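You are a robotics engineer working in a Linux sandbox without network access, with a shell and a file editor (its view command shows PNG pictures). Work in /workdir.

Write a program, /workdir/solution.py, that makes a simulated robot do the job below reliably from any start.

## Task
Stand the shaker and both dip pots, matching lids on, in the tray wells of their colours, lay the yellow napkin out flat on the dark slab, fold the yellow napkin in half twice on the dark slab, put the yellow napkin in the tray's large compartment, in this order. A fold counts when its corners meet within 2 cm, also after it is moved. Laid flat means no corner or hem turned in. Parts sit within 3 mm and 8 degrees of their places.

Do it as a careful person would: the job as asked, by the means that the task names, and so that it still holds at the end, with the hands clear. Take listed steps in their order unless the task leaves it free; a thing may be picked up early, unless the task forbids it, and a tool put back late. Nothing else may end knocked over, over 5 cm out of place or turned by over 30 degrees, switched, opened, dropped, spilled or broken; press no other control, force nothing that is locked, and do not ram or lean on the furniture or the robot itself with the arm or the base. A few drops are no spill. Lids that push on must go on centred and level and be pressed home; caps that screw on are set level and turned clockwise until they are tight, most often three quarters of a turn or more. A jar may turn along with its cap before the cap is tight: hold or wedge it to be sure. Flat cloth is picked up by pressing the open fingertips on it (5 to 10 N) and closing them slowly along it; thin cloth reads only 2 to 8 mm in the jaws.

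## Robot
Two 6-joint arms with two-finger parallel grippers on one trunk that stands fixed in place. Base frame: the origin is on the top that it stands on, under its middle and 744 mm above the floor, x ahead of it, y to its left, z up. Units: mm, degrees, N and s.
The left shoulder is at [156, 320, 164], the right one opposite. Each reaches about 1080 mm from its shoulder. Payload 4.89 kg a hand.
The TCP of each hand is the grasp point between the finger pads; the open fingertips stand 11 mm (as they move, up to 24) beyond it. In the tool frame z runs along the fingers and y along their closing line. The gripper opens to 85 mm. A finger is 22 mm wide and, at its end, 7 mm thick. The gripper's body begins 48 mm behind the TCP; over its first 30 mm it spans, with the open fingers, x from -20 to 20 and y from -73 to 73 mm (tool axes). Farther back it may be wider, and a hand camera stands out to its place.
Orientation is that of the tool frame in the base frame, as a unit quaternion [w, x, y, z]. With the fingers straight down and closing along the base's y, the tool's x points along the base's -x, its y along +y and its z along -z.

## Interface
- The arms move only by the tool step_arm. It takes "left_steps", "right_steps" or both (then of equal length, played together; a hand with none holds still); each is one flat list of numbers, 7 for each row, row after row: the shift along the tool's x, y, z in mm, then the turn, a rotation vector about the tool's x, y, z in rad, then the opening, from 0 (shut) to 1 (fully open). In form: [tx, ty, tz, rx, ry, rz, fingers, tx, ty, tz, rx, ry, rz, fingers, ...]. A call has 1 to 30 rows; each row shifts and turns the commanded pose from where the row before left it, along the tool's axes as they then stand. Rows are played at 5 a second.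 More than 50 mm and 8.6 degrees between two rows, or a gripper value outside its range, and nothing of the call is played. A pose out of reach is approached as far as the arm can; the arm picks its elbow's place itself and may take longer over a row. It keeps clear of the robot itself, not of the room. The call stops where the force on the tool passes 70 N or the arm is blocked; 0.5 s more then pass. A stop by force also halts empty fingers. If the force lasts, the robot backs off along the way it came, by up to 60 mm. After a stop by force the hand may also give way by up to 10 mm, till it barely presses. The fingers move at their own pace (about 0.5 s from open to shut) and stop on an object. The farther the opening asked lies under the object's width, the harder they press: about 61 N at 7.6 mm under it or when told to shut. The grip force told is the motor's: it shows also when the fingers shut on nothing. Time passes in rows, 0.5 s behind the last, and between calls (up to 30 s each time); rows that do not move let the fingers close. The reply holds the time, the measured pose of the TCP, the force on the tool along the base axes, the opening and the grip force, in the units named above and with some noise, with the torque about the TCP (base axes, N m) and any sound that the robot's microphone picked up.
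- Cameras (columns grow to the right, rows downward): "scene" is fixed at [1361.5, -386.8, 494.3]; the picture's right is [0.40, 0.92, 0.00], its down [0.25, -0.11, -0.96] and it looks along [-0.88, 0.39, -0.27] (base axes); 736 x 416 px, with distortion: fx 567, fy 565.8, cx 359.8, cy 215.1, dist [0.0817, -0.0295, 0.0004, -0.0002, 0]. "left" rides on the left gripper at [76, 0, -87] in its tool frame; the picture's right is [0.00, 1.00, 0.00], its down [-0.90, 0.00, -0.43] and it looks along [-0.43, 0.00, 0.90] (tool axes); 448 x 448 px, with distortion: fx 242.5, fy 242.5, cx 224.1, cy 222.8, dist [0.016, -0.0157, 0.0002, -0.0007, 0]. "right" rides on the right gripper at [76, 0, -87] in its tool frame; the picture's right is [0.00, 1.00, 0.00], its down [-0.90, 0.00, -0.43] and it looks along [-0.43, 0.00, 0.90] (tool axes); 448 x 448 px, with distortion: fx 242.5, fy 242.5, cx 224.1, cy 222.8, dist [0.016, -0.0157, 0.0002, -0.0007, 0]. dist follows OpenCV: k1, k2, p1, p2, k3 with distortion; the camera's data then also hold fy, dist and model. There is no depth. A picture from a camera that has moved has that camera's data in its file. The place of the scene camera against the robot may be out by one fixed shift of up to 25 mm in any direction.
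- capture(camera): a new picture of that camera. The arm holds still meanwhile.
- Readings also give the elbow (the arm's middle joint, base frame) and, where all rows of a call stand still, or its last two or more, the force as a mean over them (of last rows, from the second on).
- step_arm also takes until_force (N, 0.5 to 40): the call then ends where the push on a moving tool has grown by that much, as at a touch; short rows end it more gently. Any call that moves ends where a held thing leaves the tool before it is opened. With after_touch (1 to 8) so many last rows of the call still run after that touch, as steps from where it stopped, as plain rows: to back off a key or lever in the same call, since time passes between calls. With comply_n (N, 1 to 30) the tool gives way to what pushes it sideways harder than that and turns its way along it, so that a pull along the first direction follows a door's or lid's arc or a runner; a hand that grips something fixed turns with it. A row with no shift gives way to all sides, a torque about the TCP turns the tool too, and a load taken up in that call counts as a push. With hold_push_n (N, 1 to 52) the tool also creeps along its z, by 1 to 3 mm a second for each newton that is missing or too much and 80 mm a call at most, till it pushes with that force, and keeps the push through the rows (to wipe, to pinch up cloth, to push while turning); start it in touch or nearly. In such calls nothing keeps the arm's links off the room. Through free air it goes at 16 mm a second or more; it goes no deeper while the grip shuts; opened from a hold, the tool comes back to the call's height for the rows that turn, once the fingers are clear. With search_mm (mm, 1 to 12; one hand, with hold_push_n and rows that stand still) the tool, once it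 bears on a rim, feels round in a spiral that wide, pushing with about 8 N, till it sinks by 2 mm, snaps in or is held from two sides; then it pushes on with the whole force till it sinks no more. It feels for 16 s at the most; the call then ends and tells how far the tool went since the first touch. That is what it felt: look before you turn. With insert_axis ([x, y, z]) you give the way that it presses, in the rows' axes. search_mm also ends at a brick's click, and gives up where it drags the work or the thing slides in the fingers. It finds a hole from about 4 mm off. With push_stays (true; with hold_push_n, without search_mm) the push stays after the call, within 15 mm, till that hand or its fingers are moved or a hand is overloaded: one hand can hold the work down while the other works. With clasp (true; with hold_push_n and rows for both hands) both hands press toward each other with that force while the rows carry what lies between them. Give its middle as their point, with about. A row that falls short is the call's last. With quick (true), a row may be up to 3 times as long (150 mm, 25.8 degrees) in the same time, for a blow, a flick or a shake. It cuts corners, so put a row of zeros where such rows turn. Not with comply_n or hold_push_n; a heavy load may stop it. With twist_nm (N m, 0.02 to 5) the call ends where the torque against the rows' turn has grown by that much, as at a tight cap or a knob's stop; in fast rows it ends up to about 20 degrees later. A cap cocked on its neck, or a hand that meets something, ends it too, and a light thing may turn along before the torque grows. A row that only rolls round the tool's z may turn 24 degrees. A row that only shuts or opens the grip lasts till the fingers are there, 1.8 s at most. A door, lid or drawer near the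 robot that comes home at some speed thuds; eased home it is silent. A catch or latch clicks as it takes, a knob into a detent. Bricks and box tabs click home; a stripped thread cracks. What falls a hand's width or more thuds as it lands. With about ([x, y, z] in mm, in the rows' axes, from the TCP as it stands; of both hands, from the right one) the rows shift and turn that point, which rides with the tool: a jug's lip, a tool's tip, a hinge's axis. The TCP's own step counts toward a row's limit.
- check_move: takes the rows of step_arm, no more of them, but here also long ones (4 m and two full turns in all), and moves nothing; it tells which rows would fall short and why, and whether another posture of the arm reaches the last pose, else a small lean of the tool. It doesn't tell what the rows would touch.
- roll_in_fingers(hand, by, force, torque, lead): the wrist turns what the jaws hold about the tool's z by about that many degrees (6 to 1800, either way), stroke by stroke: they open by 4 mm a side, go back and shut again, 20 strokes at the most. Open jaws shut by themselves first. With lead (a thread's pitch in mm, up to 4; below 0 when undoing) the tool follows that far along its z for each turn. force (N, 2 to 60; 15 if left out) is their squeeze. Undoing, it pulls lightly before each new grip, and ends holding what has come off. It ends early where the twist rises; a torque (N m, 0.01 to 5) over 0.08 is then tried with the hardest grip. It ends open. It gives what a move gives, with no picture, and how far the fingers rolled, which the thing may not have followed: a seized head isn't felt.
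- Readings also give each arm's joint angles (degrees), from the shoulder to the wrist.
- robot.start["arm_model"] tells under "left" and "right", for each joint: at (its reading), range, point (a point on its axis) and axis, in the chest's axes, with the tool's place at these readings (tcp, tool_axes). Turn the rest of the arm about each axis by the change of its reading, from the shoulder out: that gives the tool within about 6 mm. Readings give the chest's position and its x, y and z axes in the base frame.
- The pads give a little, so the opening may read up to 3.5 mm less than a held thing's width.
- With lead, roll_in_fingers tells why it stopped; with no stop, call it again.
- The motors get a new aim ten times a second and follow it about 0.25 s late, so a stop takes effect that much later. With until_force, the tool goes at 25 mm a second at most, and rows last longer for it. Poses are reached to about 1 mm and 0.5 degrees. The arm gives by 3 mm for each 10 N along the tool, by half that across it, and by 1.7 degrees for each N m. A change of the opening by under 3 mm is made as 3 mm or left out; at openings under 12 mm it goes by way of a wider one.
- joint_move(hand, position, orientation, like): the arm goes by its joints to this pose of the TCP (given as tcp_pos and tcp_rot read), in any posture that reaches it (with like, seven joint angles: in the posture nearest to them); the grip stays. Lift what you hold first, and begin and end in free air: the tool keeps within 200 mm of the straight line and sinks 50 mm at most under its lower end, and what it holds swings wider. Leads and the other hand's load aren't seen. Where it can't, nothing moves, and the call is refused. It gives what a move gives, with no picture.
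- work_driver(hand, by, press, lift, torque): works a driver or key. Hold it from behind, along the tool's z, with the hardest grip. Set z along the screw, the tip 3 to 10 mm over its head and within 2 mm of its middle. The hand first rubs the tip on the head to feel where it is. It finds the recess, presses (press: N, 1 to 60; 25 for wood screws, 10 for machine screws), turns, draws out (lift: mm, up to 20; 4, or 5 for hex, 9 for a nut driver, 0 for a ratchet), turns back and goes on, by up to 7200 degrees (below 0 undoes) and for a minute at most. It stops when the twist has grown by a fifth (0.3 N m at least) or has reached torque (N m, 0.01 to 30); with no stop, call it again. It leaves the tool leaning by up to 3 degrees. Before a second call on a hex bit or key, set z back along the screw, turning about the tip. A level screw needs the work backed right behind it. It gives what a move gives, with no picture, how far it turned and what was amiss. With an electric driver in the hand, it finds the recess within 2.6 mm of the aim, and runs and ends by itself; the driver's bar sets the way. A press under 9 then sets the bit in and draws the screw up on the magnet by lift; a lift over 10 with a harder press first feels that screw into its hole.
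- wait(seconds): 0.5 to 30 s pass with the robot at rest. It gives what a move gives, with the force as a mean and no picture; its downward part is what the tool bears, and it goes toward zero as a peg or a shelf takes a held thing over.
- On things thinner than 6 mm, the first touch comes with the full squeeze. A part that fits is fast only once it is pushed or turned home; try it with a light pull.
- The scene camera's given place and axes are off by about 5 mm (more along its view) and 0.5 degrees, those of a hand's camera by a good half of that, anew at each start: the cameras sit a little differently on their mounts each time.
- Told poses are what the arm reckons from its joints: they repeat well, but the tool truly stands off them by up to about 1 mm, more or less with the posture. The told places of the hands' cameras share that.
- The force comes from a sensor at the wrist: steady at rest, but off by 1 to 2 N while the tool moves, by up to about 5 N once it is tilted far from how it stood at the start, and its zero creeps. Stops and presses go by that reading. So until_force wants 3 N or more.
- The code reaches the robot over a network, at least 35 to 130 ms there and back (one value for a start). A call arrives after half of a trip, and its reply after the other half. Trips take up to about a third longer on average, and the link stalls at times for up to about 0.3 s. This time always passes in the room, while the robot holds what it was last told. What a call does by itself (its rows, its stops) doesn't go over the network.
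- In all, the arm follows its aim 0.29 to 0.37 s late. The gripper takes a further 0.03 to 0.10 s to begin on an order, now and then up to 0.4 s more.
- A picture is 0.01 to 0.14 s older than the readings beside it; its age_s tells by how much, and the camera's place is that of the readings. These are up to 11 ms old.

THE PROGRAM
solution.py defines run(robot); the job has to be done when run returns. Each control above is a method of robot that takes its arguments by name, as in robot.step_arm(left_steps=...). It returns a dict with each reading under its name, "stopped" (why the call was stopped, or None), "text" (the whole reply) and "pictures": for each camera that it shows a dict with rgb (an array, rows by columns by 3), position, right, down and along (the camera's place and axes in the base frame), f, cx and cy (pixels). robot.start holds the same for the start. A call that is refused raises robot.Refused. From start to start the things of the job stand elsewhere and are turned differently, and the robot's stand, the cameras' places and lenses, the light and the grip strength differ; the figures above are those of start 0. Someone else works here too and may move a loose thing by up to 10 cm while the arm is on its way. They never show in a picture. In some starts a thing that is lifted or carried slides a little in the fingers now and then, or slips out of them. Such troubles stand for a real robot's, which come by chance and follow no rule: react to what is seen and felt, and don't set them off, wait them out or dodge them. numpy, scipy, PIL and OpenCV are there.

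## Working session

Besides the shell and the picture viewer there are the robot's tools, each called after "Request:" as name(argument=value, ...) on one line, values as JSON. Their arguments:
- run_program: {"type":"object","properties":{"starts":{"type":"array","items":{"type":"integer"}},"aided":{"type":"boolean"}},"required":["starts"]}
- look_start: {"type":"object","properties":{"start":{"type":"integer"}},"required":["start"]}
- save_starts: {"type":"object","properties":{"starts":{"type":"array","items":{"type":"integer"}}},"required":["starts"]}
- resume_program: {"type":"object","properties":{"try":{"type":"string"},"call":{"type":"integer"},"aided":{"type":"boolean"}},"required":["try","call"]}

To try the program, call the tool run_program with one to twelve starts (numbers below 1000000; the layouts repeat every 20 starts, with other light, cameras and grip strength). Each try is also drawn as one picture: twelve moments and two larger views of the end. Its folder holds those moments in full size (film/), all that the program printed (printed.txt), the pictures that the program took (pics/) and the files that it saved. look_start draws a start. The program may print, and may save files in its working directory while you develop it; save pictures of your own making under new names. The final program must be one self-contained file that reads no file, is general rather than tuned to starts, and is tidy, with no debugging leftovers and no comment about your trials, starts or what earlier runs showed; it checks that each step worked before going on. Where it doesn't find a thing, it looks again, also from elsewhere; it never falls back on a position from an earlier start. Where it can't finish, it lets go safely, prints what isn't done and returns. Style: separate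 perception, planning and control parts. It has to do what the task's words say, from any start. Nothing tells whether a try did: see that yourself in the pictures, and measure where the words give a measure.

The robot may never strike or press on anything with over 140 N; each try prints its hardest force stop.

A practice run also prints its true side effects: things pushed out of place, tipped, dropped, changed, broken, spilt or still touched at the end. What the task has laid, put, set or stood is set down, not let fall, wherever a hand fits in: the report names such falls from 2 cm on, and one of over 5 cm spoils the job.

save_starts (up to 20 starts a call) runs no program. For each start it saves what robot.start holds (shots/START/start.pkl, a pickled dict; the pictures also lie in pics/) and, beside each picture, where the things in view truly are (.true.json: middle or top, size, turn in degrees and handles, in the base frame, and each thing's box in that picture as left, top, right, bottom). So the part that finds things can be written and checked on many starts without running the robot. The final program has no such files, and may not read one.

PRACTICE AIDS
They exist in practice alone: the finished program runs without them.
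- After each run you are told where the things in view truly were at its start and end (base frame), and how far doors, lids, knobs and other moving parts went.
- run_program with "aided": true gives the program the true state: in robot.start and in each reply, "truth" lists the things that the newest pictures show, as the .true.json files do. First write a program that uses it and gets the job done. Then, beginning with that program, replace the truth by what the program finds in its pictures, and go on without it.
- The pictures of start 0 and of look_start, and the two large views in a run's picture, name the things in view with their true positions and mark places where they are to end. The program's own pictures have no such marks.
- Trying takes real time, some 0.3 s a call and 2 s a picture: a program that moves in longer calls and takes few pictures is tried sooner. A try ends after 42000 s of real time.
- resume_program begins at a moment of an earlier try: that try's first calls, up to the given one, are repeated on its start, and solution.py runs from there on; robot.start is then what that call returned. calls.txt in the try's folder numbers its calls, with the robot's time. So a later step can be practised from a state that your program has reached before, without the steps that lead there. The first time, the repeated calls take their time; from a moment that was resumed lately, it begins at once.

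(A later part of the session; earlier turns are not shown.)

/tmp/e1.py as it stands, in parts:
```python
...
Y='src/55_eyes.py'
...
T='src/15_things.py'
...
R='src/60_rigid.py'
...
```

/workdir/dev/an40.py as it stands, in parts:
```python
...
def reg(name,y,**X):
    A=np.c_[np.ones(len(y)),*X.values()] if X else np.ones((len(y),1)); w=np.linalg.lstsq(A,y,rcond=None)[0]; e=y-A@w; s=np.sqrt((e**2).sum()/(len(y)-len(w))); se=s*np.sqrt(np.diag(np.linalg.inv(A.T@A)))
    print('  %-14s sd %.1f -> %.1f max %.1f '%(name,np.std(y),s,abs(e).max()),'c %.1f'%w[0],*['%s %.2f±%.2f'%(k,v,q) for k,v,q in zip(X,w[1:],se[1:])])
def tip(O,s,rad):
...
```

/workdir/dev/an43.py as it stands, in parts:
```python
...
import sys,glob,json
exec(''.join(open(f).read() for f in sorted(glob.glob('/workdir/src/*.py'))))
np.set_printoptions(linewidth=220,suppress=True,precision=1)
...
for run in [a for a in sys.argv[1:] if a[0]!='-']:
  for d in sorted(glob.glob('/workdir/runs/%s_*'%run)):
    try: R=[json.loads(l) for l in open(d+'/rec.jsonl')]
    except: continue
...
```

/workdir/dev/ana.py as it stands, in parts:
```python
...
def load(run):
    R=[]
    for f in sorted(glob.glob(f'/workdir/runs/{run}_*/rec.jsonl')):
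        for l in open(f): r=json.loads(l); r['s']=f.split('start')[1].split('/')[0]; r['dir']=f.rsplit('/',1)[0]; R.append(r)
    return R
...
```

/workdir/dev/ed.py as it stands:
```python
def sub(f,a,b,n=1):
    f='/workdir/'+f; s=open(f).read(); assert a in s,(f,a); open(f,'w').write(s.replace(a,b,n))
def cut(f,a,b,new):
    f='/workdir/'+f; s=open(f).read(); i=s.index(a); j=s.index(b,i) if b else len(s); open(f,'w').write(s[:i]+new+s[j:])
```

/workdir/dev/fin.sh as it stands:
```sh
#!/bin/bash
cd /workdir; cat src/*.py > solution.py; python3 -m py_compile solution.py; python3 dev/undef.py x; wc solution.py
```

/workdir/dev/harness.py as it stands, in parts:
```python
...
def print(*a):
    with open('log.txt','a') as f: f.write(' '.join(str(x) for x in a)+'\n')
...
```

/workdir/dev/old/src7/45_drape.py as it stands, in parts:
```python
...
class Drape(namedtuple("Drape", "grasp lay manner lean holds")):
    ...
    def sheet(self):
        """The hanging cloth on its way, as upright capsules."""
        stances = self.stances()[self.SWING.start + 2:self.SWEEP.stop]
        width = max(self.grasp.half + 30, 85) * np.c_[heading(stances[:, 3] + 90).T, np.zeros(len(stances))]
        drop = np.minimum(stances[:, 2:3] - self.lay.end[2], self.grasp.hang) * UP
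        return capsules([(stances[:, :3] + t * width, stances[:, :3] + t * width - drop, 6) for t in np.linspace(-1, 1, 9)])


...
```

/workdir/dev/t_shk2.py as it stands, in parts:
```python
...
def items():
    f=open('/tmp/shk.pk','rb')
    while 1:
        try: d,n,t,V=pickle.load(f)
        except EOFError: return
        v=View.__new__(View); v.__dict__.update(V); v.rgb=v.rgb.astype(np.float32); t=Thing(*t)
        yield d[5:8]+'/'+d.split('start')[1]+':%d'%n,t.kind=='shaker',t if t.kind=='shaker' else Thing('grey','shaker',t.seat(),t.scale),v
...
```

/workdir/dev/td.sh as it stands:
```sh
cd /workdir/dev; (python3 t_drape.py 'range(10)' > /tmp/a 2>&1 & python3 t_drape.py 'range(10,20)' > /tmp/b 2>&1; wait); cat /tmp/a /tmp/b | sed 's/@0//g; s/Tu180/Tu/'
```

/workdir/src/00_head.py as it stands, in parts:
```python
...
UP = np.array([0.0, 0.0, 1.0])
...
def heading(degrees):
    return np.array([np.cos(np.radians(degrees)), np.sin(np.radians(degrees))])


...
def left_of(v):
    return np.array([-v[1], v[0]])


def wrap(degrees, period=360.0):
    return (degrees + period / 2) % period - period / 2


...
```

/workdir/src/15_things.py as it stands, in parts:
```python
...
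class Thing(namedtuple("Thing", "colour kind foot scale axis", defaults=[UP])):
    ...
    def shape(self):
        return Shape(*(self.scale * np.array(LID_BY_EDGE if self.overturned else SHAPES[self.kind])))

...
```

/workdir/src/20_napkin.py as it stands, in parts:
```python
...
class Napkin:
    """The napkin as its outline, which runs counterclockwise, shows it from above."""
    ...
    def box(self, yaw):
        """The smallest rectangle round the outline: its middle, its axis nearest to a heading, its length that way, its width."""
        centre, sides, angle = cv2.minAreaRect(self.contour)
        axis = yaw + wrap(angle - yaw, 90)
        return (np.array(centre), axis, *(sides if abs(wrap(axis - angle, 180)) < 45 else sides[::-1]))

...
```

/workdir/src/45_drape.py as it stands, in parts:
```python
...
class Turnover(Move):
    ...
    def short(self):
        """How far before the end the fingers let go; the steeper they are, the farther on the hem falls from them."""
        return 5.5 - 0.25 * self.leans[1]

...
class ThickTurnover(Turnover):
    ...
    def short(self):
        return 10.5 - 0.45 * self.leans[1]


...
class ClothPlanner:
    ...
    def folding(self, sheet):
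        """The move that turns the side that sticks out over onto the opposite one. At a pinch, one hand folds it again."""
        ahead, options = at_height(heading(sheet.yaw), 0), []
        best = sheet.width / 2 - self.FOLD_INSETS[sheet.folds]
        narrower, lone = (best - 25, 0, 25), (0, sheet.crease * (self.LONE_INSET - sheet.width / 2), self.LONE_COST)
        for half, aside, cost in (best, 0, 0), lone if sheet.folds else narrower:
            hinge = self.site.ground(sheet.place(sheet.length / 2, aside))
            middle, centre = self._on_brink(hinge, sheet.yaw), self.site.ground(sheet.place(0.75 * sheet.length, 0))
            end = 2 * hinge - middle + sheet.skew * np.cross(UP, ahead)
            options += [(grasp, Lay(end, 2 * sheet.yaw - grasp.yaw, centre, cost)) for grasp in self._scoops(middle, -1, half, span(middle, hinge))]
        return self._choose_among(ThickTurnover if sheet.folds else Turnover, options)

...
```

```bash
cd /workdir && cat > dev/an45.py <<'E'
import sys; sys.path.insert(0,'dev')
from an43 import *
def reg(name,y,B,**X):
    A=np.c_[B,np.transpose(list(X.values()))] if X else B; w=np.linalg.lstsq(A,y,rcond=None)[0]; e=y-A@w; s=np.sqrt((e**2).sum()/(len(y)-len(w))); se=s*np.sqrt(np.diag(np.linalg.pinv(A.T@A))); n=B.shape[1]
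    print('  %-8s sd %.1f max %.1f '%(name,s,abs(e).max()),w[:n],*['%s %.2f±%.2f'%(k,v,q) for k,v,q in zip(X,w[n:],se[n:])]); return e
def tip(O,s,rad):
    P=O*s; return P[np.linalg.norm(P-P[P.sum(1).argmax()],axis=1)<rad].max(0)*s
F=[]
for l in L:
    f1,a,f2,b,st=l['R']; O=np.array(a['outline']); u=-heading(Napkin(O).box(f2['slab'][1])[1]); M=np.array([u,l['chir']*left_of(u)]).T; O=O@M
    nl,fl,nc,fc=(tip(O,s,12) for s in((-1,1),(1,1),(-1,-1),(1,-1))); nl2,fl2=(tip(O,s,20) for s in((-1,1),(1,1))); h=(np.array(f2['Pd'])[:,:2]@M)[:,1].argmax(); hd=list(f2['holds'].values())[h]
    G=(np.array(f2['grasp']['middle'][:2])+hd[0]*f2['grasp']['half']*heading(f2['grasp']['yaw']+90))@M; E=(np.array(f2['lay']['end'][:2])+hd[0]*f2['grasp']['half']*heading(f2['lay']['yaw']+90))@M
    mid=O[abs(O[:,0]-O[:,0].mean())<20]
    F.append(dict(skew=(E-G)[1],lendiff=(fl-nl-fc+nc)[0],short=f2['side']-(fl-nl)[0],tilt=hd[0]*hd[2]*np.sign(hd[1])-20,lean=f2['leans'][1]-10,nd=(nc-nl)[0],fd=(fl-fc)[0],wd=(nl-nc-fl+fc)[1],pu=(G-nl+E-fl)[0],pu2=(G-nl2+E-fl2)[0],pv=(nl-G+E-fl)[1],stub=(G-nl)[0]-25,inset=(nl-G)[1]-14,bow=mid[:,1].max()-(nl+fl)[1]/2,bowc=mid[:,1].min()-(nc+fc)[1]/2,F=f2['Fd'][h][2],side=f2['side']-320,W=(fl-fc)[1]-f2['side']/2,top=a['top']))
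F={k:np.array([f[k] for f in F],float) for k in F[0]}; g=np.array([int(l['name']) for l in L]); B=np.c_[g<5000,(g>5000)&(g<6000),(g>=6000)&(g<6240),g>=6240].astype(float)
ok=(F['F']<3.5)&(abs(P[:,4]-P[:,2]).max((1,2))<30); print(ok.sum()); F={k:v[ok] for k,v in F.items()}; B=B[ok]; P=P[ok]
for name,y in (('u',P[:,2,2:,0].mean(1)),('v',P[:,2,2:,1].mean(1)),('u fin',P[:,4,2:,0].mean(1)),('v fin',P[:,4,2:,1].mean(1)),('usplit',P[:,4,2,0]-P[:,4,3,0]),('vsplit',P[:,4,2,1]-P[:,4,3,1])):
    S={}; reg(name,y,B)
    for _ in range(3):
        k=min(F,key=lambda k:np.sum((y-(A:=np.c_[B,np.transpose([*S.values(),F[k]])])@np.linalg.lstsq(A,y,rcond=None)[0])**2)); S[k]=F[k]
    reg('',y,B,**S)
print({k:(round(v.mean(),1),round(v.std(),1)) for k,v in F.items()}.__repr__().replace('np.float64',''))
E
python3 dev/an45.py 041 042 043 044 046 047 048
```

```text
63
  u        sd 4.8 max 12.1  [ 1.1 -1.1 -4.2  0.1]
           sd 4.2 max 10.3  [ 3.3  0.  -2.8  1.6] pu2 2.11±0.56 short 0.94±0.35 tilt 0.20±0.08
  v        sd 3.7 max 9.8  [0.6 2.4 2.6 1.6]
           sd 3.1 max 9.5  [0.1 1.7 2.  0.8] skew 0.58±0.18 inset 1.78±0.75 nd -0.15±0.06
  u fin    sd 5.0 max 12.6  [ 1.2 -3.8 -7.  -2.2]
           sd 4.5 max 13.6  [ 5.8  1.4 -1.9  3.6] pv -1.60±0.50 top -0.33±0.19 bow 0.39±0.22
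  v fin    sd 4.5 max 13.3  [-0.9 -0.9 -0.1 -0.7]
           sd 4.1 max 12.0  [-0.5 -0.9  0.2 -0.9] inset 2.85±0.96 lean -0.08±0.03 bow -0.30±0.20
  usplit   sd 5.9 max 14.2  [3.2 7.6 7.1 5.7]
           sd 5.0 max 14.4  [3.9 9.1 7.  5.7] bow -0.73±0.24 tilt 0.27±0.09 F 1.38±0.64
  vsplit   sd 6.6 max 24.0  [-1.3  0.2 -0.  -0.2]
           sd 6.2 max 21.9  [-1.2 -0.7 -1.1 -2.2] wd 0.53±0.22 short 0.72±0.38 stub 0.61±0.44
{'skew': ((0.3), (2.2)), 'lendiff': ((1.6), (8.5)), 'short': ((5.3), (3.0)), 'tilt': ((-0.2), (7.0)), 'lean': ((2.8), (17.7)), 'nd': ((-0.7), (6.5)), 'fd': ((2.4), (4.1)), 'wd': ((-0.8), (3.8)), 'pu': ((-3.3), (1.8)), 'pu2': ((-3.2), (1.8)), 'pv': ((0.5), (1.1)), 'stub': ((-4.5), (2.5)), 'inset': ((0.2), (0.5)), 'bow': ((1.6), (2.7)), 'bowc': ((-1.7), (2.2)), 'F': ((0.4), (1.0)), 'side': ((2.5), (2.3)), 'W': ((-5.2), (2.3)), 'top': ((15.0), (3.2))}
```

```bash
cd /workdir && cat > dev/an46.py <<'E'
"""fold 1, corner by corner"""
import sys,glob,json
exec(''.join(open(f).read() for f in sorted(glob.glob('/workdir/src/*.py'))))
np.set_printoptions(linewidth=220,suppress=True,precision=1)
src_=open('dev/an45.py').read(); exec(src_[src_.index('def reg'):src_.index('F=[]')])
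F=[];Y=[]
for run in sys.argv[1:]:
  for d in sorted(glob.glob('/workdir/runs/%s_*'%run)):
    try: R=[json.loads(l) for l in open(d+'/rec.jsonl')]
    except: continue
    for i,r in enumerate(R):
        if r['tag']!='f1' or 'Cd' not in r or 'H' in r['var']: continue
        C0,C1=np.array(r['C0']),np.array(r['C1']); m=np.linalg.norm(C1-C0,axis=1)>150
        if m.sum()!=2 or np.sort(np.linalg.norm(C1-np.roll(C1,1,0),axis=1))[1]>30: continue
        O0=np.array(R[i-1]['outline']); u=-heading(Napkin(O0).box(r['slab'][1])[1]); H=list(r['holds'].items())
        for (hand,hd),(_,oh) in zip(H,H[::-1]):
            M=np.array([u,hd[0]*left_of(u)]).T; O=O0@M; A,Z=C0[:,:2]@M,C1[:,:2]@M; n=np.flatnonzero(m)[A[m,1].argmax()]; f=np.flatnonzero(~m)[A[~m,1].argmax()]
            nl,fl,nc,fc=(tip(O,s,12) for s in((-1,1),(1,1),(-1,-1),(1,-1))); nl2,fl2=(tip(O,s,22) for s in((-1,1),(1,1)))
            G=(np.array(r['grasp']['middle'][:2])+hd[0]*r['grasp']['half']*heading(r['grasp']['yaw']+90))@M; E=(np.array(r['lay']['end'][:2])+hd[0]*r['grasp']['half']*heading(r['lay']['yaw']+90))@M
            t=hd[0]*hd[2]*np.sign(hd[1]); Y.append([*(Z[n]-Z[f]),*(Z[f]-A[f])])
            F.append(dict(skew=(E-G)[1],lendiff=(fl-nl-fc+nc)[0],short=r['side']-(fl-nl)[0],tilt=t,atilt=abs(t),otilt=oh[0]*oh[2]*np.sign(oh[1]),lean=r['leans'][1]-25,gl=r['grasp']['lean']+55,nd=(nc-nl)[0],fd=(fl-fc)[0],wd=(nl-nc-fl+fc)[1],pu2=(nl+fl-nl2-fl2)[0],pv=(nl-G+E-fl)[1],stub=(G-nl)[0]-20,hand=(hand=='left')-.5,new=int(run)>47))
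F={k:np.array([f[k] for f in F],float) for k in F[0]}; Y=np.array(Y); B=np.ones((len(Y),1)); print(len(Y))
for name,y in zip(('along','out','base al','base out'),Y.T):
    S={}; reg(name,y,B)
    for _ in range(4):
        k=min(F,key=lambda k:np.sum((y-(A:=np.c_[B,np.transpose([*S.values(),F[k]])])@np.linalg.lstsq(A,y,rcond=None)[0])**2)); S[k]=F[k]
    reg('',y,B,**S)
for t in sorted(set(F['tilt'])): m=F['tilt']==t; print(t,m.sum(),Y[m].mean(0),Y[m].std(0))
print(' '.join('%s %.1f±%.1f'%(k,v.mean(),v.std()) for k,v in F.items()))
E
python3 dev/an46.py 041 042 043 044 047 048
```

```text
136
  along    sd 5.9 max 26.6  [0.8]
           sd 5.0 max 23.3  [-1.1] hand -4.93±0.91 skew -0.47±0.15 stub -0.27±0.09 atilt 0.11±0.04
  out      sd 3.8 max 13.0  [-2.6]
           sd 3.3 max 12.3  [-2.4] hand 3.79±0.66 wd 1.14±0.32 pv -1.97±0.61 otilt -0.05±0.02
  base al  sd 3.3 max 23.8  [2.2]
           sd 2.7 max 20.6  [2.9] skew 0.59±0.09 fd 0.32±0.05 wd 0.09±0.05 tilt 0.03±0.02
  base out sd 1.0 max 4.4  [-0.3]
           sd 0.9 max 4.0  [-0.6] stub -0.12±0.03 wd -0.05±0.02 short -0.06±0.03 pu2 -0.11±0.06
-30.0 30 [ 0.6 -3.   2.9 -0.6] [5.1 3.9 3.4 1. ]
-15.0 37 [ 1.1 -2.6  2.  -0.5] [6.9 3.6 1.9 0.8]
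0.0 61 [ 0.8 -2.5  1.5 -0.1] [5.6 3.7 2.4 1. ]
15.0 8 [-0.2 -1.3  6.2 -0.9] [4.9 4.  7.9 0.7]
skew -0.0±2.9 lendiff 0.0±7.9 short 4.4±5.2 tilt -9.8±13.3 atilt 11.6±11.8 otilt -9.8±13.3 lean -1.7±14.7 gl 0.0±0.0 nd 0.0±4.6 fd 0.0±5.4 wd -4.2±5.1 pu2 0.2±1.3 pv -2.1±2.7 stub -2.4±5.0 hand 0.0±0.5 new 0.2±0.4
```

```bash
cd /workdir && python3 - <<'E'
s=open('dev/an46.py').read()
s=s.replace("import sys,glob,json","import sys,glob,json,pickle")
s=s.replace("            F.append(dict(","""            cam=np.array(pickle.load(open(d+'/cap%03d.pk'%R[i-1]['pic'],'rb'))['pic']['position'])[:2]@M-O.mean(0); fl_=heading(R[i-2]['lay']['yaw'])@M if R[i-2]['tag']=='sh' else np.zeros(2)
            sl=R[i-1]; sw=wrap(sl['lay']['yaw']-sl['grasp']['yaw'])*hd[0] if 'lay' in sl else 0
            Y[-1]+=[*(nl-A[n]),*(fl-A[f]),*((Z[n]-E)-(G-A[n])*[1,-1])]
            F.append(dict(cam=cam[1]/100,laidside=fl_[1],laidal=fl_[0],parity=n%2-.5,swing=sw,""")
s=s.replace("'base out')","'base out','near al','near out','far al','far out','fall al','fall out')").replace("range(4)","range(3)")
open('dev/an46.py','w').write(s)
E
python3 dev/an46.py 041 042 043 044 047 048 | cut -c1-330
```

```text
136
  along    sd 5.9 max 26.6  [0.8]
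           sd 5.1 max 24.6  [0.1] hand -5.16±0.88 skew -0.42±0.15 laidal -2.45±1.07
  out      sd 3.8 max 13.0  [-2.6]
           sd 3.4 max 18.2  [-2.] hand 2.44±0.59 laidside 0.90±0.34 wd 0.14±0.06
  base al  sd 3.3 max 23.8  [2.2]
           sd 2.9 max 22.7  [2.6] parity -2.13±0.51 cam -24.12±6.12 pv 0.21±0.09
  base out sd 1.0 max 4.4  [-0.3]
           sd 0.9 max 4.4  [-0.8] stub -0.09±0.02 laidal -0.66±0.20 parity -0.27±0.15
  near al  sd 3.0 max 17.0  [2.3]
           sd 2.6 max 17.2  [1.4] short 0.21±0.05 hand -1.16±0.51 parity 0.83±0.47
  near out sd 2.2 max 9.5  [-0.2]
           sd 1.9 max 8.0  [0.1] laidside -1.15±0.20 nd -0.16±0.04 stub 0.13±0.04
  far al   sd 2.6 max 20.2  [-1.1]
           sd 2.2 max 12.3  [-1.1] cam 20.26±4.57 laidal -2.89±0.51 pv 0.36±0.08
  far out  sd 3.1 max 22.6  [-0.]
           sd 2.5 max 11.5  [-0.2] cam -35.40±5.06 pv -0.47±0.09 laidal 2.97±0.56
  fall al  sd 5.0 max 17.6  [4.2]
           sd 4.2 max 18.0  [4.] laidside -2.60±0.46 stub -0.34±0.08 new -3.26±0.97
  fall out sd 3.0 max 9.1  [-1.]
           sd 2.5 max 8.2  [-2.3] pv -0.35±0.09 cam 23.35±5.08 laidal -2.01±0.57
-30.0 30 [ 0.6 -3.   2.9 -0.6  1.8  0.1 -1.6  0.4  5.2 -2.1] [5.1 3.9 3.4 1.  1.8 1.6 2.1 2.7 3.9 2.7]
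-15.0 37 [ 1.1 -2.6  2.  -0.5  2.3 -0.2 -1.4  0.5  4.1 -1.5] [6.9 3.6 1.9 0.8 2.4 2.1 3.8 4.3 3.8 3. ]
0.0 61 [ 0.8 -2.5  1.5 -0.1  2.8 -0.5 -0.7 -0.6  3.5 -0.2] [5.6 3.7 2.4 1.  3.1 2.1 1.8 2.5 5.1 3.1]
15.0 8 [-0.2 -1.3  6.2 -0.9  0.6  0.6 -0.3  0.1  7.2 -0.1] [4.9 4.  7.9 0.7 5.9 3.9 2.4 1.7 8.9 1.4]
cam 0.0±0.0 laidside 0.0±0.9 laidal -0.3±0.4 parity 0.0±0.5 swing 0.0±4.1 skew -0.0±2.9 lendiff 0.0±7.9 short 4.4±5.2 tilt -9.8±13.3 atilt 11.6±11.8 otilt -9.8±13.3 lean -1.7±14.7 gl 0.0±0.0 nd 0.0±4.6 fd 0.0±5.4 wd -4.2±5.1 pu2 0.2±1.3 pv -2.1±2.7 stub -2.4±5.0 hand 0.0±0.5 new 0.2±0.4
```

```bash
cd /workdir && python3 dev/an39.py 046 f2 | cut -c1-120 | head -12; python3 dev/an39.py 046 f1 | cut -c1-120 | head -8
```

```text
5656 H23 L-10 F0 | t15 (-48,6,46)(2,6,3)(2,6,3) b2 | t15 (-45,6,45)(-3,5,11)(-3,5,11) b0
5656 H28 L-10 F-0 | t15 (-45,2,51)(1,0,6)(1,0,6) b-1 | t15 (-46,2,55)(1,2,7)(1,2,7) b-2
5324 H18 L0 F0 | t30 (-26,-5,44)(12,-8,4)(12,-8,4) b-4 | t30 (-29,-5,42)(5,-7,12)(5,-6,12) b-5
5410 H28 L0 F1 | t15 (-42,7,50)(5,7,3)(5,7,3) b4 | t15 (-41,3,51)(-1,7,5)(-1,7,5) b2
5542 H28 L0 F1 | t15 (-44,10,52)(3,10,8)(2,10,8) b5 | t15 (-47,0,53)(-7,2,9)(-8,3,8) b4
5635 H28 L0 F1 | t30 (-32,5,44)(2,2,4)(2,2,4) b0 | t30 (-35,19,40)(-12,18,6)(-12,19,6) b0
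5738 H23 L0 F-2 | t15 (-31,-1,45)(-5,5,3)(-5,5,3) b0 | t15 (-43,0,28)(-16,-1,19)(-16,-1,19) b0
5853 H23 L0 F2 | t30 (-40,4,47)(8,4,4)(8,4,4) b4 | t30 (-41,1,46)(-4,5,5)(-4,5,5) b2
5118 H23 L10 F1 | t15 (-28,-1,42)(-3,-2,3)(-3,-2,3) b0 | t15 (-27,3,43)(-4,5,4)(-4,5,4) b0
5368 H28 L10 F1 | t30 (-30,-14,42)(13,-2,0)(13,-2,0) b0 | t30 (-28,7,50)(6,18,15)(6,18,15) b0
5410 H23 L10 F-0 | t15 (-41,-5,52)(-1,-4,7)(-1,-4,7) b8 | t15 (-27,8,50)(1,8,3)(1,7,3) b1
5118 H18 L25 F2 | t30 (-8,5,38)(8,8,15)(8,9,14) b1 | t30 (-24,-14,41)(-13,-13,24)(-12,-12,23) b0
5040 H18 L-10 F2 | t-30 (-22,-11,40)(32,-23,-2)(32,-23,-2) b-1 | t0 (-31,0,33)(-9,-6,20)(-67,5,1) b0
5040 H28 L-10 F2 | t-30 (-38,-18,49)(-62,-2,0)(-62,-2,0) b0 | t0 (-39,-7,50)(-62,5,2)(-62,5,2) b0
5074 H23 L10 F1 | t0 (-31,-11,36)(-27,-8,19)(-20,-10,11) b7 | t0 (-208,-77,2)(-209,-77,2)(-209,-77,2) b-4
5656 H18 L10 F4 | t-30 (-27,-5,45)(-2,2,5)(-2,2,5) b6 | t0 (-27,-1,34)(-4,1,14)(-5,1,13) b2
5656 H23 L10 F2 | t-30 (-26,-9,47)(2,-5,2)(2,-5,2) b1 | t0 (-27,-4,41)(3,1,9)(3,1,9) b0
5118 H18 L25 F2 | t0 (-9,-2,32)(0,2,10)(0,2,10) b0 | t-15 (-22,-7,38)(-7,-1,11)(-7,-1,11) b4
5131 H23 L25 F0 | t0 (-16,-5,37)(1,-3,3)(1,-3,3) b1 | t-15 (-17,-6,40)(3,-1,9)(3,-1,9) b0
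5324 H23 L25 F1 | t0 (-16,-3,35)(-2,1,10)(-3,1,9) b0 | t-30 (-19,-6,43)(-3,-4,6)(-3,-4,6) b5
```

```bash
cd /workdir && cat >> dev/an46.py <<'E'
reg('out',Y[:,1],B,skew=F['skew'],hand=F['hand']); reg('along',Y[:,0],B,skew=F['skew'],hand=F['hand'],lendiff=F['lendiff'],new=F['new'])
E
python3 dev/an46.py 041 042 043 044 047 048 | tail -2; cat >> dev/an45.py <<'E'
for k in (2,4):
  for j in (2,3):
    for c in (0,1): reg('%d %d %s'%(k,j,'uv'[c]),P[:,k,j,c],B,skew=F['skew'],short=F['short']-5,lendiff=F['lendiff'],lean=F['lean'])
E
python3 dev/an45.py 041 042 043 044 046 047 048 | tail -8
```

```text
  out      sd 3.6 max 13.4  [-2.6] skew 0.09±0.11 hand 2.55±0.61
  along    sd 5.1 max 26.0  [1.2] skew -0.46±0.16 hand -4.63±1.06 lendiff -0.06±0.07 new -2.19±1.16
  2 2 u    sd 5.8 max 15.0  [ 4.2  2.1 -1.3  1.2] skew -0.60±0.36 short -0.27±0.28 lendiff -0.06±0.09 lean -0.11±0.05
  2 2 v    sd 4.3 max 11.0  [-2.   2.   0.5  0.7] skew 0.76±0.27 short 0.52±0.21 lendiff 0.12±0.07 lean 0.01±0.03
  2 3 u    sd 4.8 max 12.0  [-0.5 -4.4 -5.2 -0.2] skew -0.03±0.30 short -0.56±0.23 lendiff -0.08±0.08 lean -0.03±0.04
  2 3 v    sd 5.2 max 16.4  [3.1 2.9 4.1 1.4] skew 0.57±0.33 short -0.30±0.25 lendiff -0.22±0.08 lean -0.02±0.04
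  4 2 u    sd 5.8 max 15.2  [ 3.9  0.2 -2.5  0.3] skew -0.50±0.36 short -0.14±0.28 lendiff -0.12±0.09 lean -0.09±0.05
  4 2 v    sd 4.3 max 11.8  [-2.2 -0.7 -1.  -1.6] skew 0.57±0.27 short 0.57±0.21 lendiff 0.12±0.07 lean -0.00±0.04
  4 3 u    sd 5.8 max 12.9  [ -0.5  -7.7 -10.7  -5.1] skew 0.54±0.37 short -0.10±0.28 lendiff -0.09±0.09 lean 0.03±0.05
  4 3 v    sd 6.3 max 16.7  [ 0.6 -0.9  0.7 -0.8] skew 0.16±0.39 short -0.27±0.30 lendiff -0.11±0.10 lean -0.10±0.05
```

```bash
cd /workdir && python3 - <<'E'
import sys; sys.path.insert(0,'dev')
from ed import sub
f='src/45_drape.py'
sub(f,"return 10.5 - 0.45 * self.leans[1]","return 7.5 - 0.5 * self.leans[1]")
sub(f,"return 5.5 - 0.25 * self.leans[1]","return 4.5 - 0.23 * self.leans[1]")
sub(f,"end = 2 * hinge - middle + sheet.skew * np.cross(UP, ahead)","end = 2 * hinge - middle + sheet.skew / (1 + sheet.folds) * np.cross(UP, ahead)")
E
timeout 540 bash dev/td.sh | awk '{printf "%s %s %s %s | ", $1,$(NF-5),$(NF-3),$(NF-1)}'; dev/fin.sh; cp -r src dev/old/src23; python3 -c "
L=[1,2,4,5,6,7,9,11,13,15,18,19]
print([12000+20*((5*i+3)%12)+l for i,l in enumerate(L)])"
```

```text
0 Tur1l1^4 Th180r0 St89l0R30 | 1 Tul2^1 Th180r1l1^2 St-52l2R30^1 | 2 Tul2^1 Th180r1l1^1 St-45l2R30^1 | 3 Tul1 Th180l2 St-71l1R30 | 4 Tul1^1 Th180l2 St4r1R30 | 5 Tul1^3 Th180l2^1 St4r2R20 | 6 Tul1^2 Th180r1l1^1 St-58l1R30 | 7 Tur2 Th180r1l1^1 St-129l0R30^1 | 8 Tur1l2 Th180r1l1 St102l1R30 | 9 Tul1^1 Th180l2 St110l1R30^2 | 10 Tul1 Th180l2^1 St96l0R20 | 11 Tul1^1 Th180r1l1^3 St16l1R20^1 | 12 Tul2^1 Th180r1l1^2 St60l0R30 | 13 Tur1l1 Th180r1l2 St-72l2R30^1 | 14 Tul1^1 Th180r1l1^1 St87l1R30^2 | 15 Tur1 Th180r2 St26l2R0 | 16 Tur2^2 Th180r1l1^4 St85r1R10 | 17 Tul2 Th180r1l1^1 St54l0R30 | 18 Tul1 Th180l2^1 St-57l1R30 | 19 Tur1^1 Th180r1l1^3 St86l1R20 |   2495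  15956 131227 solution.py
[12061, 12162, 12024, 12125, 12226, 12087, 12189, 12051, 12153, 12015, 12118, 12219]
```

Request:
run_program(starts=[12061,12162,12024,12125,12226,12087,12189,12051,12153,12015,12118,12200])

```text
start 12061: the program ran to its end; ended at 759 s after 356 calls; force stops 0; side effects: none; picture: runs/050_start12061/film.png
truly, at the start (base frame, mm): bamboo tasting tray middle [312.0, 471.0, 7.0], turned -170.0 degrees; salsa pot middle [359.0, -258.0, 18.0], turned -30.0 degrees; salsa pot lid middle [431.0, -149.0, 10.0], turned -138.0 degrees; guacamole pot middle [449.0, -337.0, 18.0], turned 132.0 degrees; guacamole pot lid middle [229.0, -128.0, 10.0], turned 9.0 degrees; pepper shaker middle [187.0, -247.0, 27.0], turned 53.0 degrees; yellow napkin middle [213.0, 129.0, 2.0], its own corners [[220.0, 231.0, -2.0], [353.0, 276.0, -3.0], [281.0, 181.0, 0.0], [160.0, -44.0, -3.0]], 43% lying open; dark slab top [284.0, 98.0, -3.0], turned -92.0 degrees; tray's large compartment top [304.0, 514.0, 3.0], turned -170.0 degrees
truly, at the end (base frame, mm): bamboo tasting tray middle [312.0, 471.0, 7.0], turned -170.0 degrees; salsa pot middle [407.0, 369.0, 24.0], turned -49.0 degrees; salsa pot lid middle [407.0, 368.0, 51.0], turned -27.0 degrees; guacamole pot middle [256.0, 343.0, 24.0], turned -51.0 degrees; guacamole pot lid middle [257.0, 343.0, 51.0], turned 158.0 degrees; pepper shaker middle [333.0, 357.0, 32.0], turned -156.0 degrees; yellow napkin middle [305.0, 518.0, 5.0], its own corners [[387.0, 446.0, 3.0], [387.0, 449.0, 4.0], [391.0, 454.0, 5.0], [386.0, 454.0, 10.0]], 26% lying open; dark slab top [284.0, 98.0, -3.0], turned -92.0 degrees; tray's large compartment top [304.0, 514.0, 3.0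], turned -170.0 degrees
Done.

start 12162: the program ran to its end; ended at 805 s after 366 calls; force stops 0; side effects: none; picture: runs/050_start12162/film.png
truly, at the start (base frame, mm): bamboo tasting tray middle [295.0, 448.0, 7.0], turned 180.0 degrees; salsa pot middle [378.0, -238.0, 18.0], turned -100.0 degrees; salsa pot lid middle [160.0, -249.0, 11.0], turned -72.0 degrees; guacamole pot middle [115.0, -133.0, 18.0], turned -111.0 degrees; guacamole pot lid middle [216.0, -370.0, 11.0], turned 45.0 degrees; pepper shaker middle [18.0, -190.0, 26.0], turned 72.0 degrees; yellow napkin middle [248.0, 85.0, 4.0], its own corners [[270.0, 184.0, -1.0], [409.0, 209.0, -1.0], [324.0, 126.0, 1.0], [172.0, -79.0, -1.0]], 43% lying open; dark slab top [269.0, 64.0, -2.0], turned -101.0 degrees; tray's large compartment top [296.0, 490.0, 4.0], turned 180.0 degrees
truly, at the end (base frame, mm): bamboo tasting tray middle [295.0, 448.0, 7.0], turned 180.0 degrees; salsa pot middle [368.0, 337.0, 23.0], turned -130.0 degrees; salsa pot lid middle [368.0, 336.0, 49.0], turned 58.0 degrees; guacamole pot middle [222.0, 337.0, 23.0], turned -161.0 degrees; guacamole pot lid middle [222.0, 338.0, 49.0], turned -35.0 degrees; pepper shaker middle [295.0, 338.0, 32.0], turned -79.0 degrees; yellow napkin middle [296.0, 494.0, 7.0], its own corners [[371.0, 419.0, 5.0], [371.0, 418.0, 4.0], [369.0, 417.0, 9.0], [366.0, 407.0, 7.0]], 27% lying open; dark slab top [269.0, 64.0, -2.0], turned -101.0 degrees; tray's large compartment top [296.0, 490.0, 4.0], turned 180.0 degrees
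Done.

start 12024: the program ran to its end; ended at 779 s after 351 calls; force stops 0; side effects: none; picture: runs/050_start12024/film.png
truly, at the start (base frame, mm): bamboo tasting tray middle [379.0, 457.0, 5.0], turned 152.0 degrees; salsa pot middle [67.0, -159.0, 17.0], turned -101.0 degrees; salsa pot lid middle [173.0, -348.0, 9.0], turned -137.0 degrees; guacamole pot middle [434.0, -200.0, 17.0], turned -57.0 degrees; guacamole pot lid middle [344.0, -374.0, 9.0], turned 150.0 degrees; pepper shaker middle [221.0, -188.0, 26.0], turned -128.0 degrees; yellow napkin middle [263.0, 79.0, 1.0], its own corners [[279.0, 180.0, -4.0], [415.0, 213.0, -4.0], [336.0, 127.0, -2.0], [199.0, -89.0, -4.0]], 43% lying open; dark slab top [307.0, 65.0, -5.0], turned -96.0 degrees; tray's large compartment top [400.0, 498.0, 1.0], turned 152.0 degrees
truly, at the end (base frame, mm): bamboo tasting tray middle [379.0, 457.0, 5.0], turned 152.0 degrees; salsa pot middle [394.0, 312.0, 23.0], turned 119.0 degrees; salsa pot lid middle [393.0, 311.0, 51.0], turned 153.0 degrees; guacamole pot middle [252.0, 386.0, 23.0], turned -127.0 degrees; guacamole pot lid middle [252.0, 386.0, 51.0], turned 99.0 degrees; pepper shaker middle [324.0, 350.0, 32.0], turned 142.0 degrees; yellow napkin middle [400.0, 494.0, 6.0], its own corners [[503.0, 533.0, 4.0], [500.0, 526.0, 16.0], [499.0, 519.0, 2.0], [500.0, 521.0, 3.0]], 26% lying open; dark slab top [307.0, 65.0, -5.0], turned -96.0 degrees; tray's large compartment top [400.0, 498.0, 1.0], turned 152.0 degrees
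Done.

start 12125: the program ran to its end; ended at 770 s after 348 calls; force stops 0; side effects: none; picture: runs/050_start12125/film.png
truly, at the start (base frame, mm): bamboo tasting tray middle [463.0, 421.0, 4.0], turned 165.0 degrees; salsa pot middle [7.0, -131.0, 16.0], turned -96.0 degrees; salsa pot lid middle [220.0, -428.0, 8.0], turned 159.0 degrees; guacamole pot middle [333.0, -334.0, 16.0], turned -44.0 degrees; guacamole pot lid middle [149.0, -209.0, 8.0], turned 102.0 degrees; pepper shaker middle [407.0, -251.0, 25.0], turned 47.0 degrees; yellow napkin middle [297.0, 37.0, -1.0], its own corners [[315.0, 137.0, -5.0], [452.0, 169.0, -6.0], [372.0, 81.0, -4.0], [227.0, -129.0, -5.0]], 43% lying open; dark slab top [318.0, 7.0, -6.0], turned -100.0 degrees; tray's large compartment top [475.0, 466.0, 0.0], turned 165.0 degrees
truly, at the end (base frame, mm): bamboo tasting tray middle [463.0, 421.0, 4.0], turned 165.0 degrees; salsa pot middle [508.0, 284.0, 22.0], turned 164.0 degrees; salsa pot lid middle [508.0, 284.0, 50.0], turned 80.0 degrees; guacamole pot middle [353.0, 324.0, 22.0], turned -114.0 degrees; guacamole pot lid middle [353.0, 323.0, 50.0], turned -108.0 degrees; pepper shaker middle [430.0, 304.0, 31.0], turned 18.0 degrees; yellow napkin middle [486.0, 468.0, 4.0], its own corners [[539.0, 372.0, 6.0], [536.0, 369.0, 2.0], [533.0, 377.0, 2.0], [532.0, 376.0, 1.0]], 26% lying open; dark slab top [318.0, 7.0, -6.0], turned -100.0 degrees; tray's large compartment top [475.0, 466.0, 0.0], turned 165.0 degrees
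Done.

start 12226: the program ran to its end; ended at 917 s after 435 calls; force stops 0; side effects: none; picture: runs/050_start12226/film.png
truly, at the start (base frame, mm): bamboo tasting tray middle [334.0, 441.0, -1.0], turned 90.0 degrees; salsa pot middle [436.0, -158.0, 10.0], turned 157.0 degrees; salsa pot lid middle [182.0, -325.0, 3.0], turned -112.0 degrees; guacamole pot middle [258.0, -238.0, 10.0], turned -60.0 degrees; guacamole pot lid middle [206.0, -137.0, 3.0], turned 31.0 degrees; pepper shaker middle [453.0, -391.0, 18.0], turned 62.0 degrees; yellow napkin middle [376.0, 109.0, -4.0], its own corners [[390.0, 211.0, -9.0], [526.0, 248.0, -9.0], [449.0, 157.0, -7.0], [314.0, -60.0, -8.0]], 43% lying open; dark slab top [340.0, 89.0, -10.0], turned -96.0 degrees; tray's large compartment top [375.0, 441.0, -4.0], turned 90.0 degrees
truly, at the end (base frame, mm): bamboo tasting tray middle [332.0, 441.0, -1.0], turned 90.0 degrees; salsa pot middle [222.0, 371.0, 15.0], turned 158.0 degrees; salsa pot lid middle [223.0, 371.0, 41.0], turned 168.0 degrees; guacamole pot middle [224.0, 514.0, 15.0], turned -161.0 degrees; guacamole pot lid middle [223.0, 515.0, 41.0], turned -60.0 degrees; pepper shaker middle [224.0, 442.0, 24.0], turned 32.0 degrees; yellow napkin middle [378.0, 436.0, -2.0], its own corners [[447.0, 357.0, -4.0], [451.0, 359.0, -3.0], [455.0, 364.0, -3.0], [451.0, 365.0, -1.0]], 26% lying open; dark slab top [340.0, 89.0, -10.0], turned -96.0 degrees; tray's large compartment top [374.0, 441.0, -4.0], turned 90.0 degrees
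Trouble: the fingers didn't get round the red pot.
Done.

start 12087: the program ran to its end; ended at 993 s after 468 calls; force stops 0; side effects: none; picture: runs/050_start12087/film.png
truly, at the start (base frame, mm): bamboo tasting tray middle [310.0, 314.0, 2.0], turned 177.0 degrees; salsa pot middle [309.0, -326.0, 13.0], turned 110.0 degrees; salsa pot lid middle [560.0, -299.0, 5.0], turned -119.0 degrees; guacamole pot middle [473.0, -299.0, 13.0], turned 88.0 degrees; guacamole pot lid middle [182.0, -310.0, 5.0], turned -81.0 degrees; pepper shaker middle [450.0, -438.0, 21.0], turned -66.0 degrees; yellow napkin middle [313.0, -41.0, -2.0], its own corners [[306.0, 61.0, -7.0], [433.0, 124.0, -7.0], [375.0, 20.0, -5.0], [283.0, -219.0, -6.0]], 44% lying open; dark slab top [324.0, -70.0, -8.0], turned -88.0 degrees; tray's large compartment top [313.0, 358.0, -2.0], turned 177.0 degrees; wooden rolling pin middle [91.0, -920.0, 171.0], turned -80.0 degrees
truly, at the end (base frame, mm): bamboo tasting tray middle [308.0, 316.0, 2.0], turned 176.0 degrees; salsa pot middle [374.0, 196.0, 18.0], turned 75.0 degrees; salsa pot lid middle [375.0, 195.0, 45.0], turned -119.0 degrees; guacamole pot middle [224.0, 208.0, 18.0], turned -11.0 degrees; guacamole pot lid middle [224.0, 207.0, 45.0], turned 153.0 degrees; pepper shaker middle [299.0, 201.0, 27.0], turned -146.0 degrees; yellow napkin middle [313.0, 362.0, 0.0], its own corners [[224.0, 293.0, -2.0], [230.0, 304.0, 7.0], [223.0, 302.0, 0.0], [226.0, 300.0, 0.0]], 27% lying open; dark slab top [324.0, -70.0, -8.0], turned -88.0 degrees; tray's large compartment top [311.0, 359.0, -2.0], turned 176.0 degrees
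Done.

start 12189: the program ran to its end; ended at 891 s after 416 calls; force stops 0; side effects: none; picture: runs/050_start12189/film.png
truly, at the start (base frame, mm): bamboo tasting tray middle [323.0, 432.0, 1.0], turned -102.0 degrees; salsa pot middle [409.0, -265.0, 12.0], turned -143.0 degrees; salsa pot lid middle [322.0, -407.0, 4.0], turned 134.0 degrees; guacamole pot middle [431.0, -389.0, 12.0], turned 157.0 degrees; guacamole pot lid middle [156.0, -314.0, 4.0], turned 41.0 degrees; pepper shaker middle [313.0, -288.0, 21.0], turned 127.0 degrees; yellow napkin middle [323.0, 13.0, -4.0], its own corners [[328.0, 116.0, -9.0], [461.0, 163.0, -9.0], [391.0, 68.0, -7.0], [277.0, -161.0, -8.0]], 43% lying open; dark slab top [313.0, 25.0, -10.0], turned -96.0 degrees; tray's large compartment top [278.0, 441.0, -3.0], turned -102.0 degrees
truly, at the end (base frame, mm): bamboo tasting tray middle [323.0, 432.0, 1.0], turned -102.0 degrees; salsa pot middle [457.0, 485.0, 18.0], turned 128.0 degrees; salsa pot lid middle [456.0, 485.0, 46.0], turned 64.0 degrees; guacamole pot middle [424.0, 330.0, 18.0], turned -53.0 degrees; guacamole pot lid middle [424.0, 331.0, 46.0], turned -69.0 degrees; pepper shaker middle [441.0, 408.0, 27.0], turned -93.0 degrees; yellow napkin middle [272.0, 440.0, 1.0], its own corners [[195.0, 368.0, 4.0], [193.0, 363.0, -2.0], [199.0, 371.0, 5.0], [185.0, 377.0, 3.0]], 26% lying open; dark slab top [313.0, 25.0, -10.0], turned -96.0 degrees; tray's large compartment top [278.0, 441.0, -3.0], turned -102.0 degrees
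Trouble: the fingers didn't get round the red lid.
Done.

start 12051: the program ran to its end; ended at 764 s after 351 calls; force stops 0; side effects: none; picture: runs/050_start12051/film.png
truly, at the start (base frame, mm): bamboo tasting tray middle [334.0, 465.0, 5.0], turned 174.0 degrees; salsa pot middle [438.0, -195.0, 16.0], turned 172.0 degrees; salsa pot lid middle [189.0, -321.0, 9.0], turned 140.0 degrees; guacamole pot middle [287.0, -283.0, 16.0], turned 73.0 degrees; guacamole pot lid middle [249.0, -433.0, 9.0], turned 157.0 degrees; pepper shaker middle [76.0, -198.0, 25.0], turned 138.0 degrees; yellow napkin middle [251.0, 64.0, 1.0], its own corners [[278.0, 162.0, -3.0], [419.0, 180.0, -4.0], [329.0, 101.0, -2.0], [168.0, -95.0, -3.0]], 43% lying open; dark slab top [282.0, 66.0, -5.0], turned -95.0 degrees; tray's large compartment top [339.0, 507.0, 1.0], turned 174.0 degrees
truly, at the end (base frame, mm): bamboo tasting tray middle [334.0, 465.0, 5.0], turned 174.0 degrees; salsa pot middle [397.0, 343.0, 22.0], turned -28.0 degrees; salsa pot lid middle [396.0, 343.0, 48.0], turned 90.0 degrees; guacamole pot middle [249.0, 359.0, 22.0], turned 63.0 degrees; guacamole pot lid middle [248.0, 360.0, 48.0], turned 97.0 degrees; pepper shaker middle [323.0, 352.0, 30.0], turned -82.0 degrees; yellow napkin middle [335.0, 513.0, 3.0], its own corners [[425.0, 571.0, 3.0], [418.0, 578.0, 5.0], [416.0, 574.0, 6.0], [421.0, 579.0, 2.0]], 26% lying open; dark slab top [282.0, 66.0, -5.0], turned -95.0 degrees; tray's large compartment top [339.0, 507.0, 1.0], turned 174.0 degrees
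Done.

start 12153: the program ran to its end; ended at 871 s after 417 calls; force stops 0; side effects: none; picture: runs/050_start12153/film.png
truly, at the start (base frame, mm): bamboo tasting tray middle [364.0, 396.0, 8.0], turned -101.0 degrees; salsa pot middle [449.0, -210.0, 19.0], turned -144.0 degrees; salsa pot lid middle [438.0, -312.0, 12.0], turned 104.0 degrees; guacamole pot middle [206.0, -325.0, 19.0], turned 92.0 degrees; guacamole pot lid middle [337.0, -356.0, 12.0], turned 180.0 degrees; pepper shaker middle [298.0, -212.0, 28.0], turned -28.0 degrees; yellow napkin middle [279.0, 48.0, 4.0], its own corners [[284.0, 149.0, 0.0], [417.0, 197.0, -1.0], [347.0, 100.0, 1.0], [229.0, -126.0, 0.0]], 43% lying open; dark slab top [303.0, 20.0, -1.0], turned -93.0 degrees; tray's large compartment top [321.0, 404.0, 4.0], turned -101.0 degrees
truly, at the end (base frame, mm): bamboo tasting tray middle [363.0, 396.0, 8.0], turned -101.0 degrees; salsa pot middle [492.0, 448.0, 25.0], turned 125.0 degrees; salsa pot lid middle [493.0, 447.0, 52.0], turned -122.0 degrees; guacamole pot middle [462.0, 299.0, 25.0], turned -43.0 degrees; guacamole pot lid middle [462.0, 298.0, 52.0], turned -40.0 degrees; pepper shaker middle [477.0, 373.0, 34.0], turned -41.0 degrees; yellow napkin middle [321.0, 401.0, 9.0], its own corners [[388.0, 318.0, 7.0], [389.0, 314.0, 6.0], [381.0, 318.0, 12.0], [373.0, 306.0, 10.0]], 27% lying open; dark slab top [303.0, 20.0, -1.0], turned -93.0 degrees; tray's large compartment top [320.0, 405.0, 4.0], turned -101.0 degrees
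Trouble: a move stopped in row 14 (left hand): the held thing left the tool; the commanded pose is now the measured one.
Done.

start 12015: the program ran to its end; ended at 913 s after 428 calls; force stops 0; side effects: none; picture: runs/050_start12015/film.png
truly, at the start (base frame, mm): bamboo tasting tray middle [295.0, 412.0, 1.0], turned -156.0 degrees; salsa pot middle [394.0, -447.0, 12.0], turned 70.0 degrees; salsa pot lid middle [495.0, -461.0, 4.0], turned 96.0 degrees; guacamole pot middle [476.0, -316.0, 12.0], turned -3.0 degrees; guacamole pot lid middle [375.0, -297.0, 4.0], turned 92.0 degrees; pepper shaker middle [245.0, -348.0, 21.0], turned 85.0 degrees; yellow napkin middle [327.0, -14.0, -4.0], its own corners [[315.0, 87.0, -9.0], [439.0, 156.0, -9.0], [386.0, 49.0, -7.0], [308.0, -193.0, -8.0]], 44% lying open; dark slab top [302.0, -7.0, -10.0], turned -84.0 degrees; tray's large compartment top [277.0, 454.0, -4.0], turned -156.0 degrees
truly, at the end (base frame, mm): bamboo tasting tray middle [295.0, 410.0, 1.0], turned -156.0 degrees; salsa pot middle [416.0, 333.0, 18.0], turned -31.0 degrees; salsa pot lid middle [417.0, 333.0, 46.0], turned 105.0 degrees; guacamole pot middle [271.0, 269.0, 18.0], turned 173.0 degrees; guacamole pot lid middle [272.0, 269.0, 46.0], turned 6.0 degrees; pepper shaker middle [344.0, 300.0, 27.0], turned -15.0 degrees; yellow napkin middle [288.0, 455.0, 0.0], its own corners [[322.0, 555.0, -3.0], [327.0, 553.0, 5.0], [317.0, 554.0, 1.0], [324.0, 549.0, 5.0]], 26% lying open; dark slab top [302.0, -7.0, -10.0], turned -84.0 degrees; tray's large compartment top [277.0, 452.0, -4.0], turned -156.0 degrees
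Trouble: a move stopped in row 5 (right hand): the held thing left the tool; the commanded pose is now the measured one.
Done.

start 12118: the program ran to its end; ended at 893 s after 417 calls; force stops 0; side effects: none; picture: runs/050_start12118/film.png
truly, at the start (base frame, mm): bamboo tasting tray middle [356.0, 391.0, 1.0], turned 94.0 degrees; salsa pot middle [228.0, -448.0, 11.0], turned 121.0 degrees; salsa pot lid middle [183.0, -323.0, 4.0], turned 97.0 degrees; guacamole pot middle [460.0, -287.0, 11.0], turned 51.0 degrees; guacamole pot lid middle [235.0, -241.0, 4.0], turned 2.0 degrees; pepper shaker middle [342.0, -363.0, 20.0], turned -177.0 degrees; yellow napkin middle [294.0, 39.0, -4.0], its own corners [[299.0, 141.0, -8.0], [431.0, 189.0, -9.0], [362.0, 92.0, -7.0], [245.0, -135.0, -8.0]], 43% lying open; dark slab top [318.0, 12.0, -9.0], turned -93.0 degrees; tray's large compartment top [400.0, 395.0, -3.0], turned 94.0 degrees
truly, at the end (base frame, mm): bamboo tasting tray middle [356.0, 391.0, 1.0], turned 94.0 degrees; salsa pot middle [247.0, 306.0, 17.0], turned 40.0 degrees; salsa pot lid middle [247.0, 306.0, 45.0], turned 16.0 degrees; guacamole pot middle [235.0, 458.0, 17.0], turned 12.0 degrees; guacamole pot lid middle [235.0, 457.0, 45.0], turned -48.0 degrees; pepper shaker middle [240.0, 383.0, 26.0], turned 113.0 degrees; yellow napkin middle [405.0, 385.0, 0.0], its own corners [[486.0, 315.0, -3.0], [488.0, 317.0, 2.0], [487.0, 320.0, 2.0], [479.0, 313.0, 5.0]], 26% lying open; dark slab top [318.0, 12.0, -9.0], turned -93.0 degrees; tray's large compartment top [400.0, 395.0, -3.0], turned 94.0 degrees
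Trouble: the fingers didn't get round the grey shaker.
Done.

start 12200: the program ran to its end; ended at 1017 s after 428 calls; force stops 0; side effects: none; picture: runs/050_start12200/film.png
truly, at the start (base frame, mm): bamboo tasting tray middle [371.0, 497.0, 5.0], turned -59.0 degrees; salsa pot middle [-82.0, -144.0, 16.0], turned 50.0 degrees; salsa pot lid middle [80.0, -99.0, 8.0], turned -134.0 degrees; guacamole pot middle [105.0, -299.0, 16.0], turned -128.0 degrees; guacamole pot lid middle [194.0, -242.0, 8.0], turned -53.0 degrees; pepper shaker middle [-87.0, 60.0, 24.0], turned -142.0 degrees; yellow napkin middle [242.0, 128.0, 1.0], its own corners [[304.0, 209.0, -3.0], [441.0, 174.0, -4.0], [328.0, 133.0, -2.0], [105.0, 13.0, -3.0]], 43% lying open; dark slab top [222.0, 125.0, -4.0], turned -122.0 degrees; tray's large compartment top [335.0, 476.0, 1.0], turned -59.0 degrees
truly, at the end (base frame, mm): bamboo tasting tray middle [370.0, 498.0, 5.0], turned -59.0 degrees; salsa pot middle [427.0, 618.0, 21.0], turned 30.0 degrees; salsa pot lid middle [427.0, 617.0, 47.0], turned -144.0 degrees; guacamole pot middle [503.0, 491.0, 21.0], turned 81.0 degrees; guacamole pot lid middle [503.0, 490.0, 47.0], turned 87.0 degrees; pepper shaker middle [465.0, 554.0, 30.0], turned -111.0 degrees; yellow napkin middle [331.0, 468.0, 3.0], its own corners [[307.0, 364.0, 3.0], [310.0, 359.0, 2.0], [312.0, 365.0, 4.0], [314.0, 366.0, 4.0]], 27% lying open; dark slab top [222.0, 125.0, -4.0], turned -122.0 degrees; tray's large compartment top [334.0, 476.0, 1.0], turned -59.0 degrees
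Trouble: no arm reaches both the grey shaker and its place.
Done.
```

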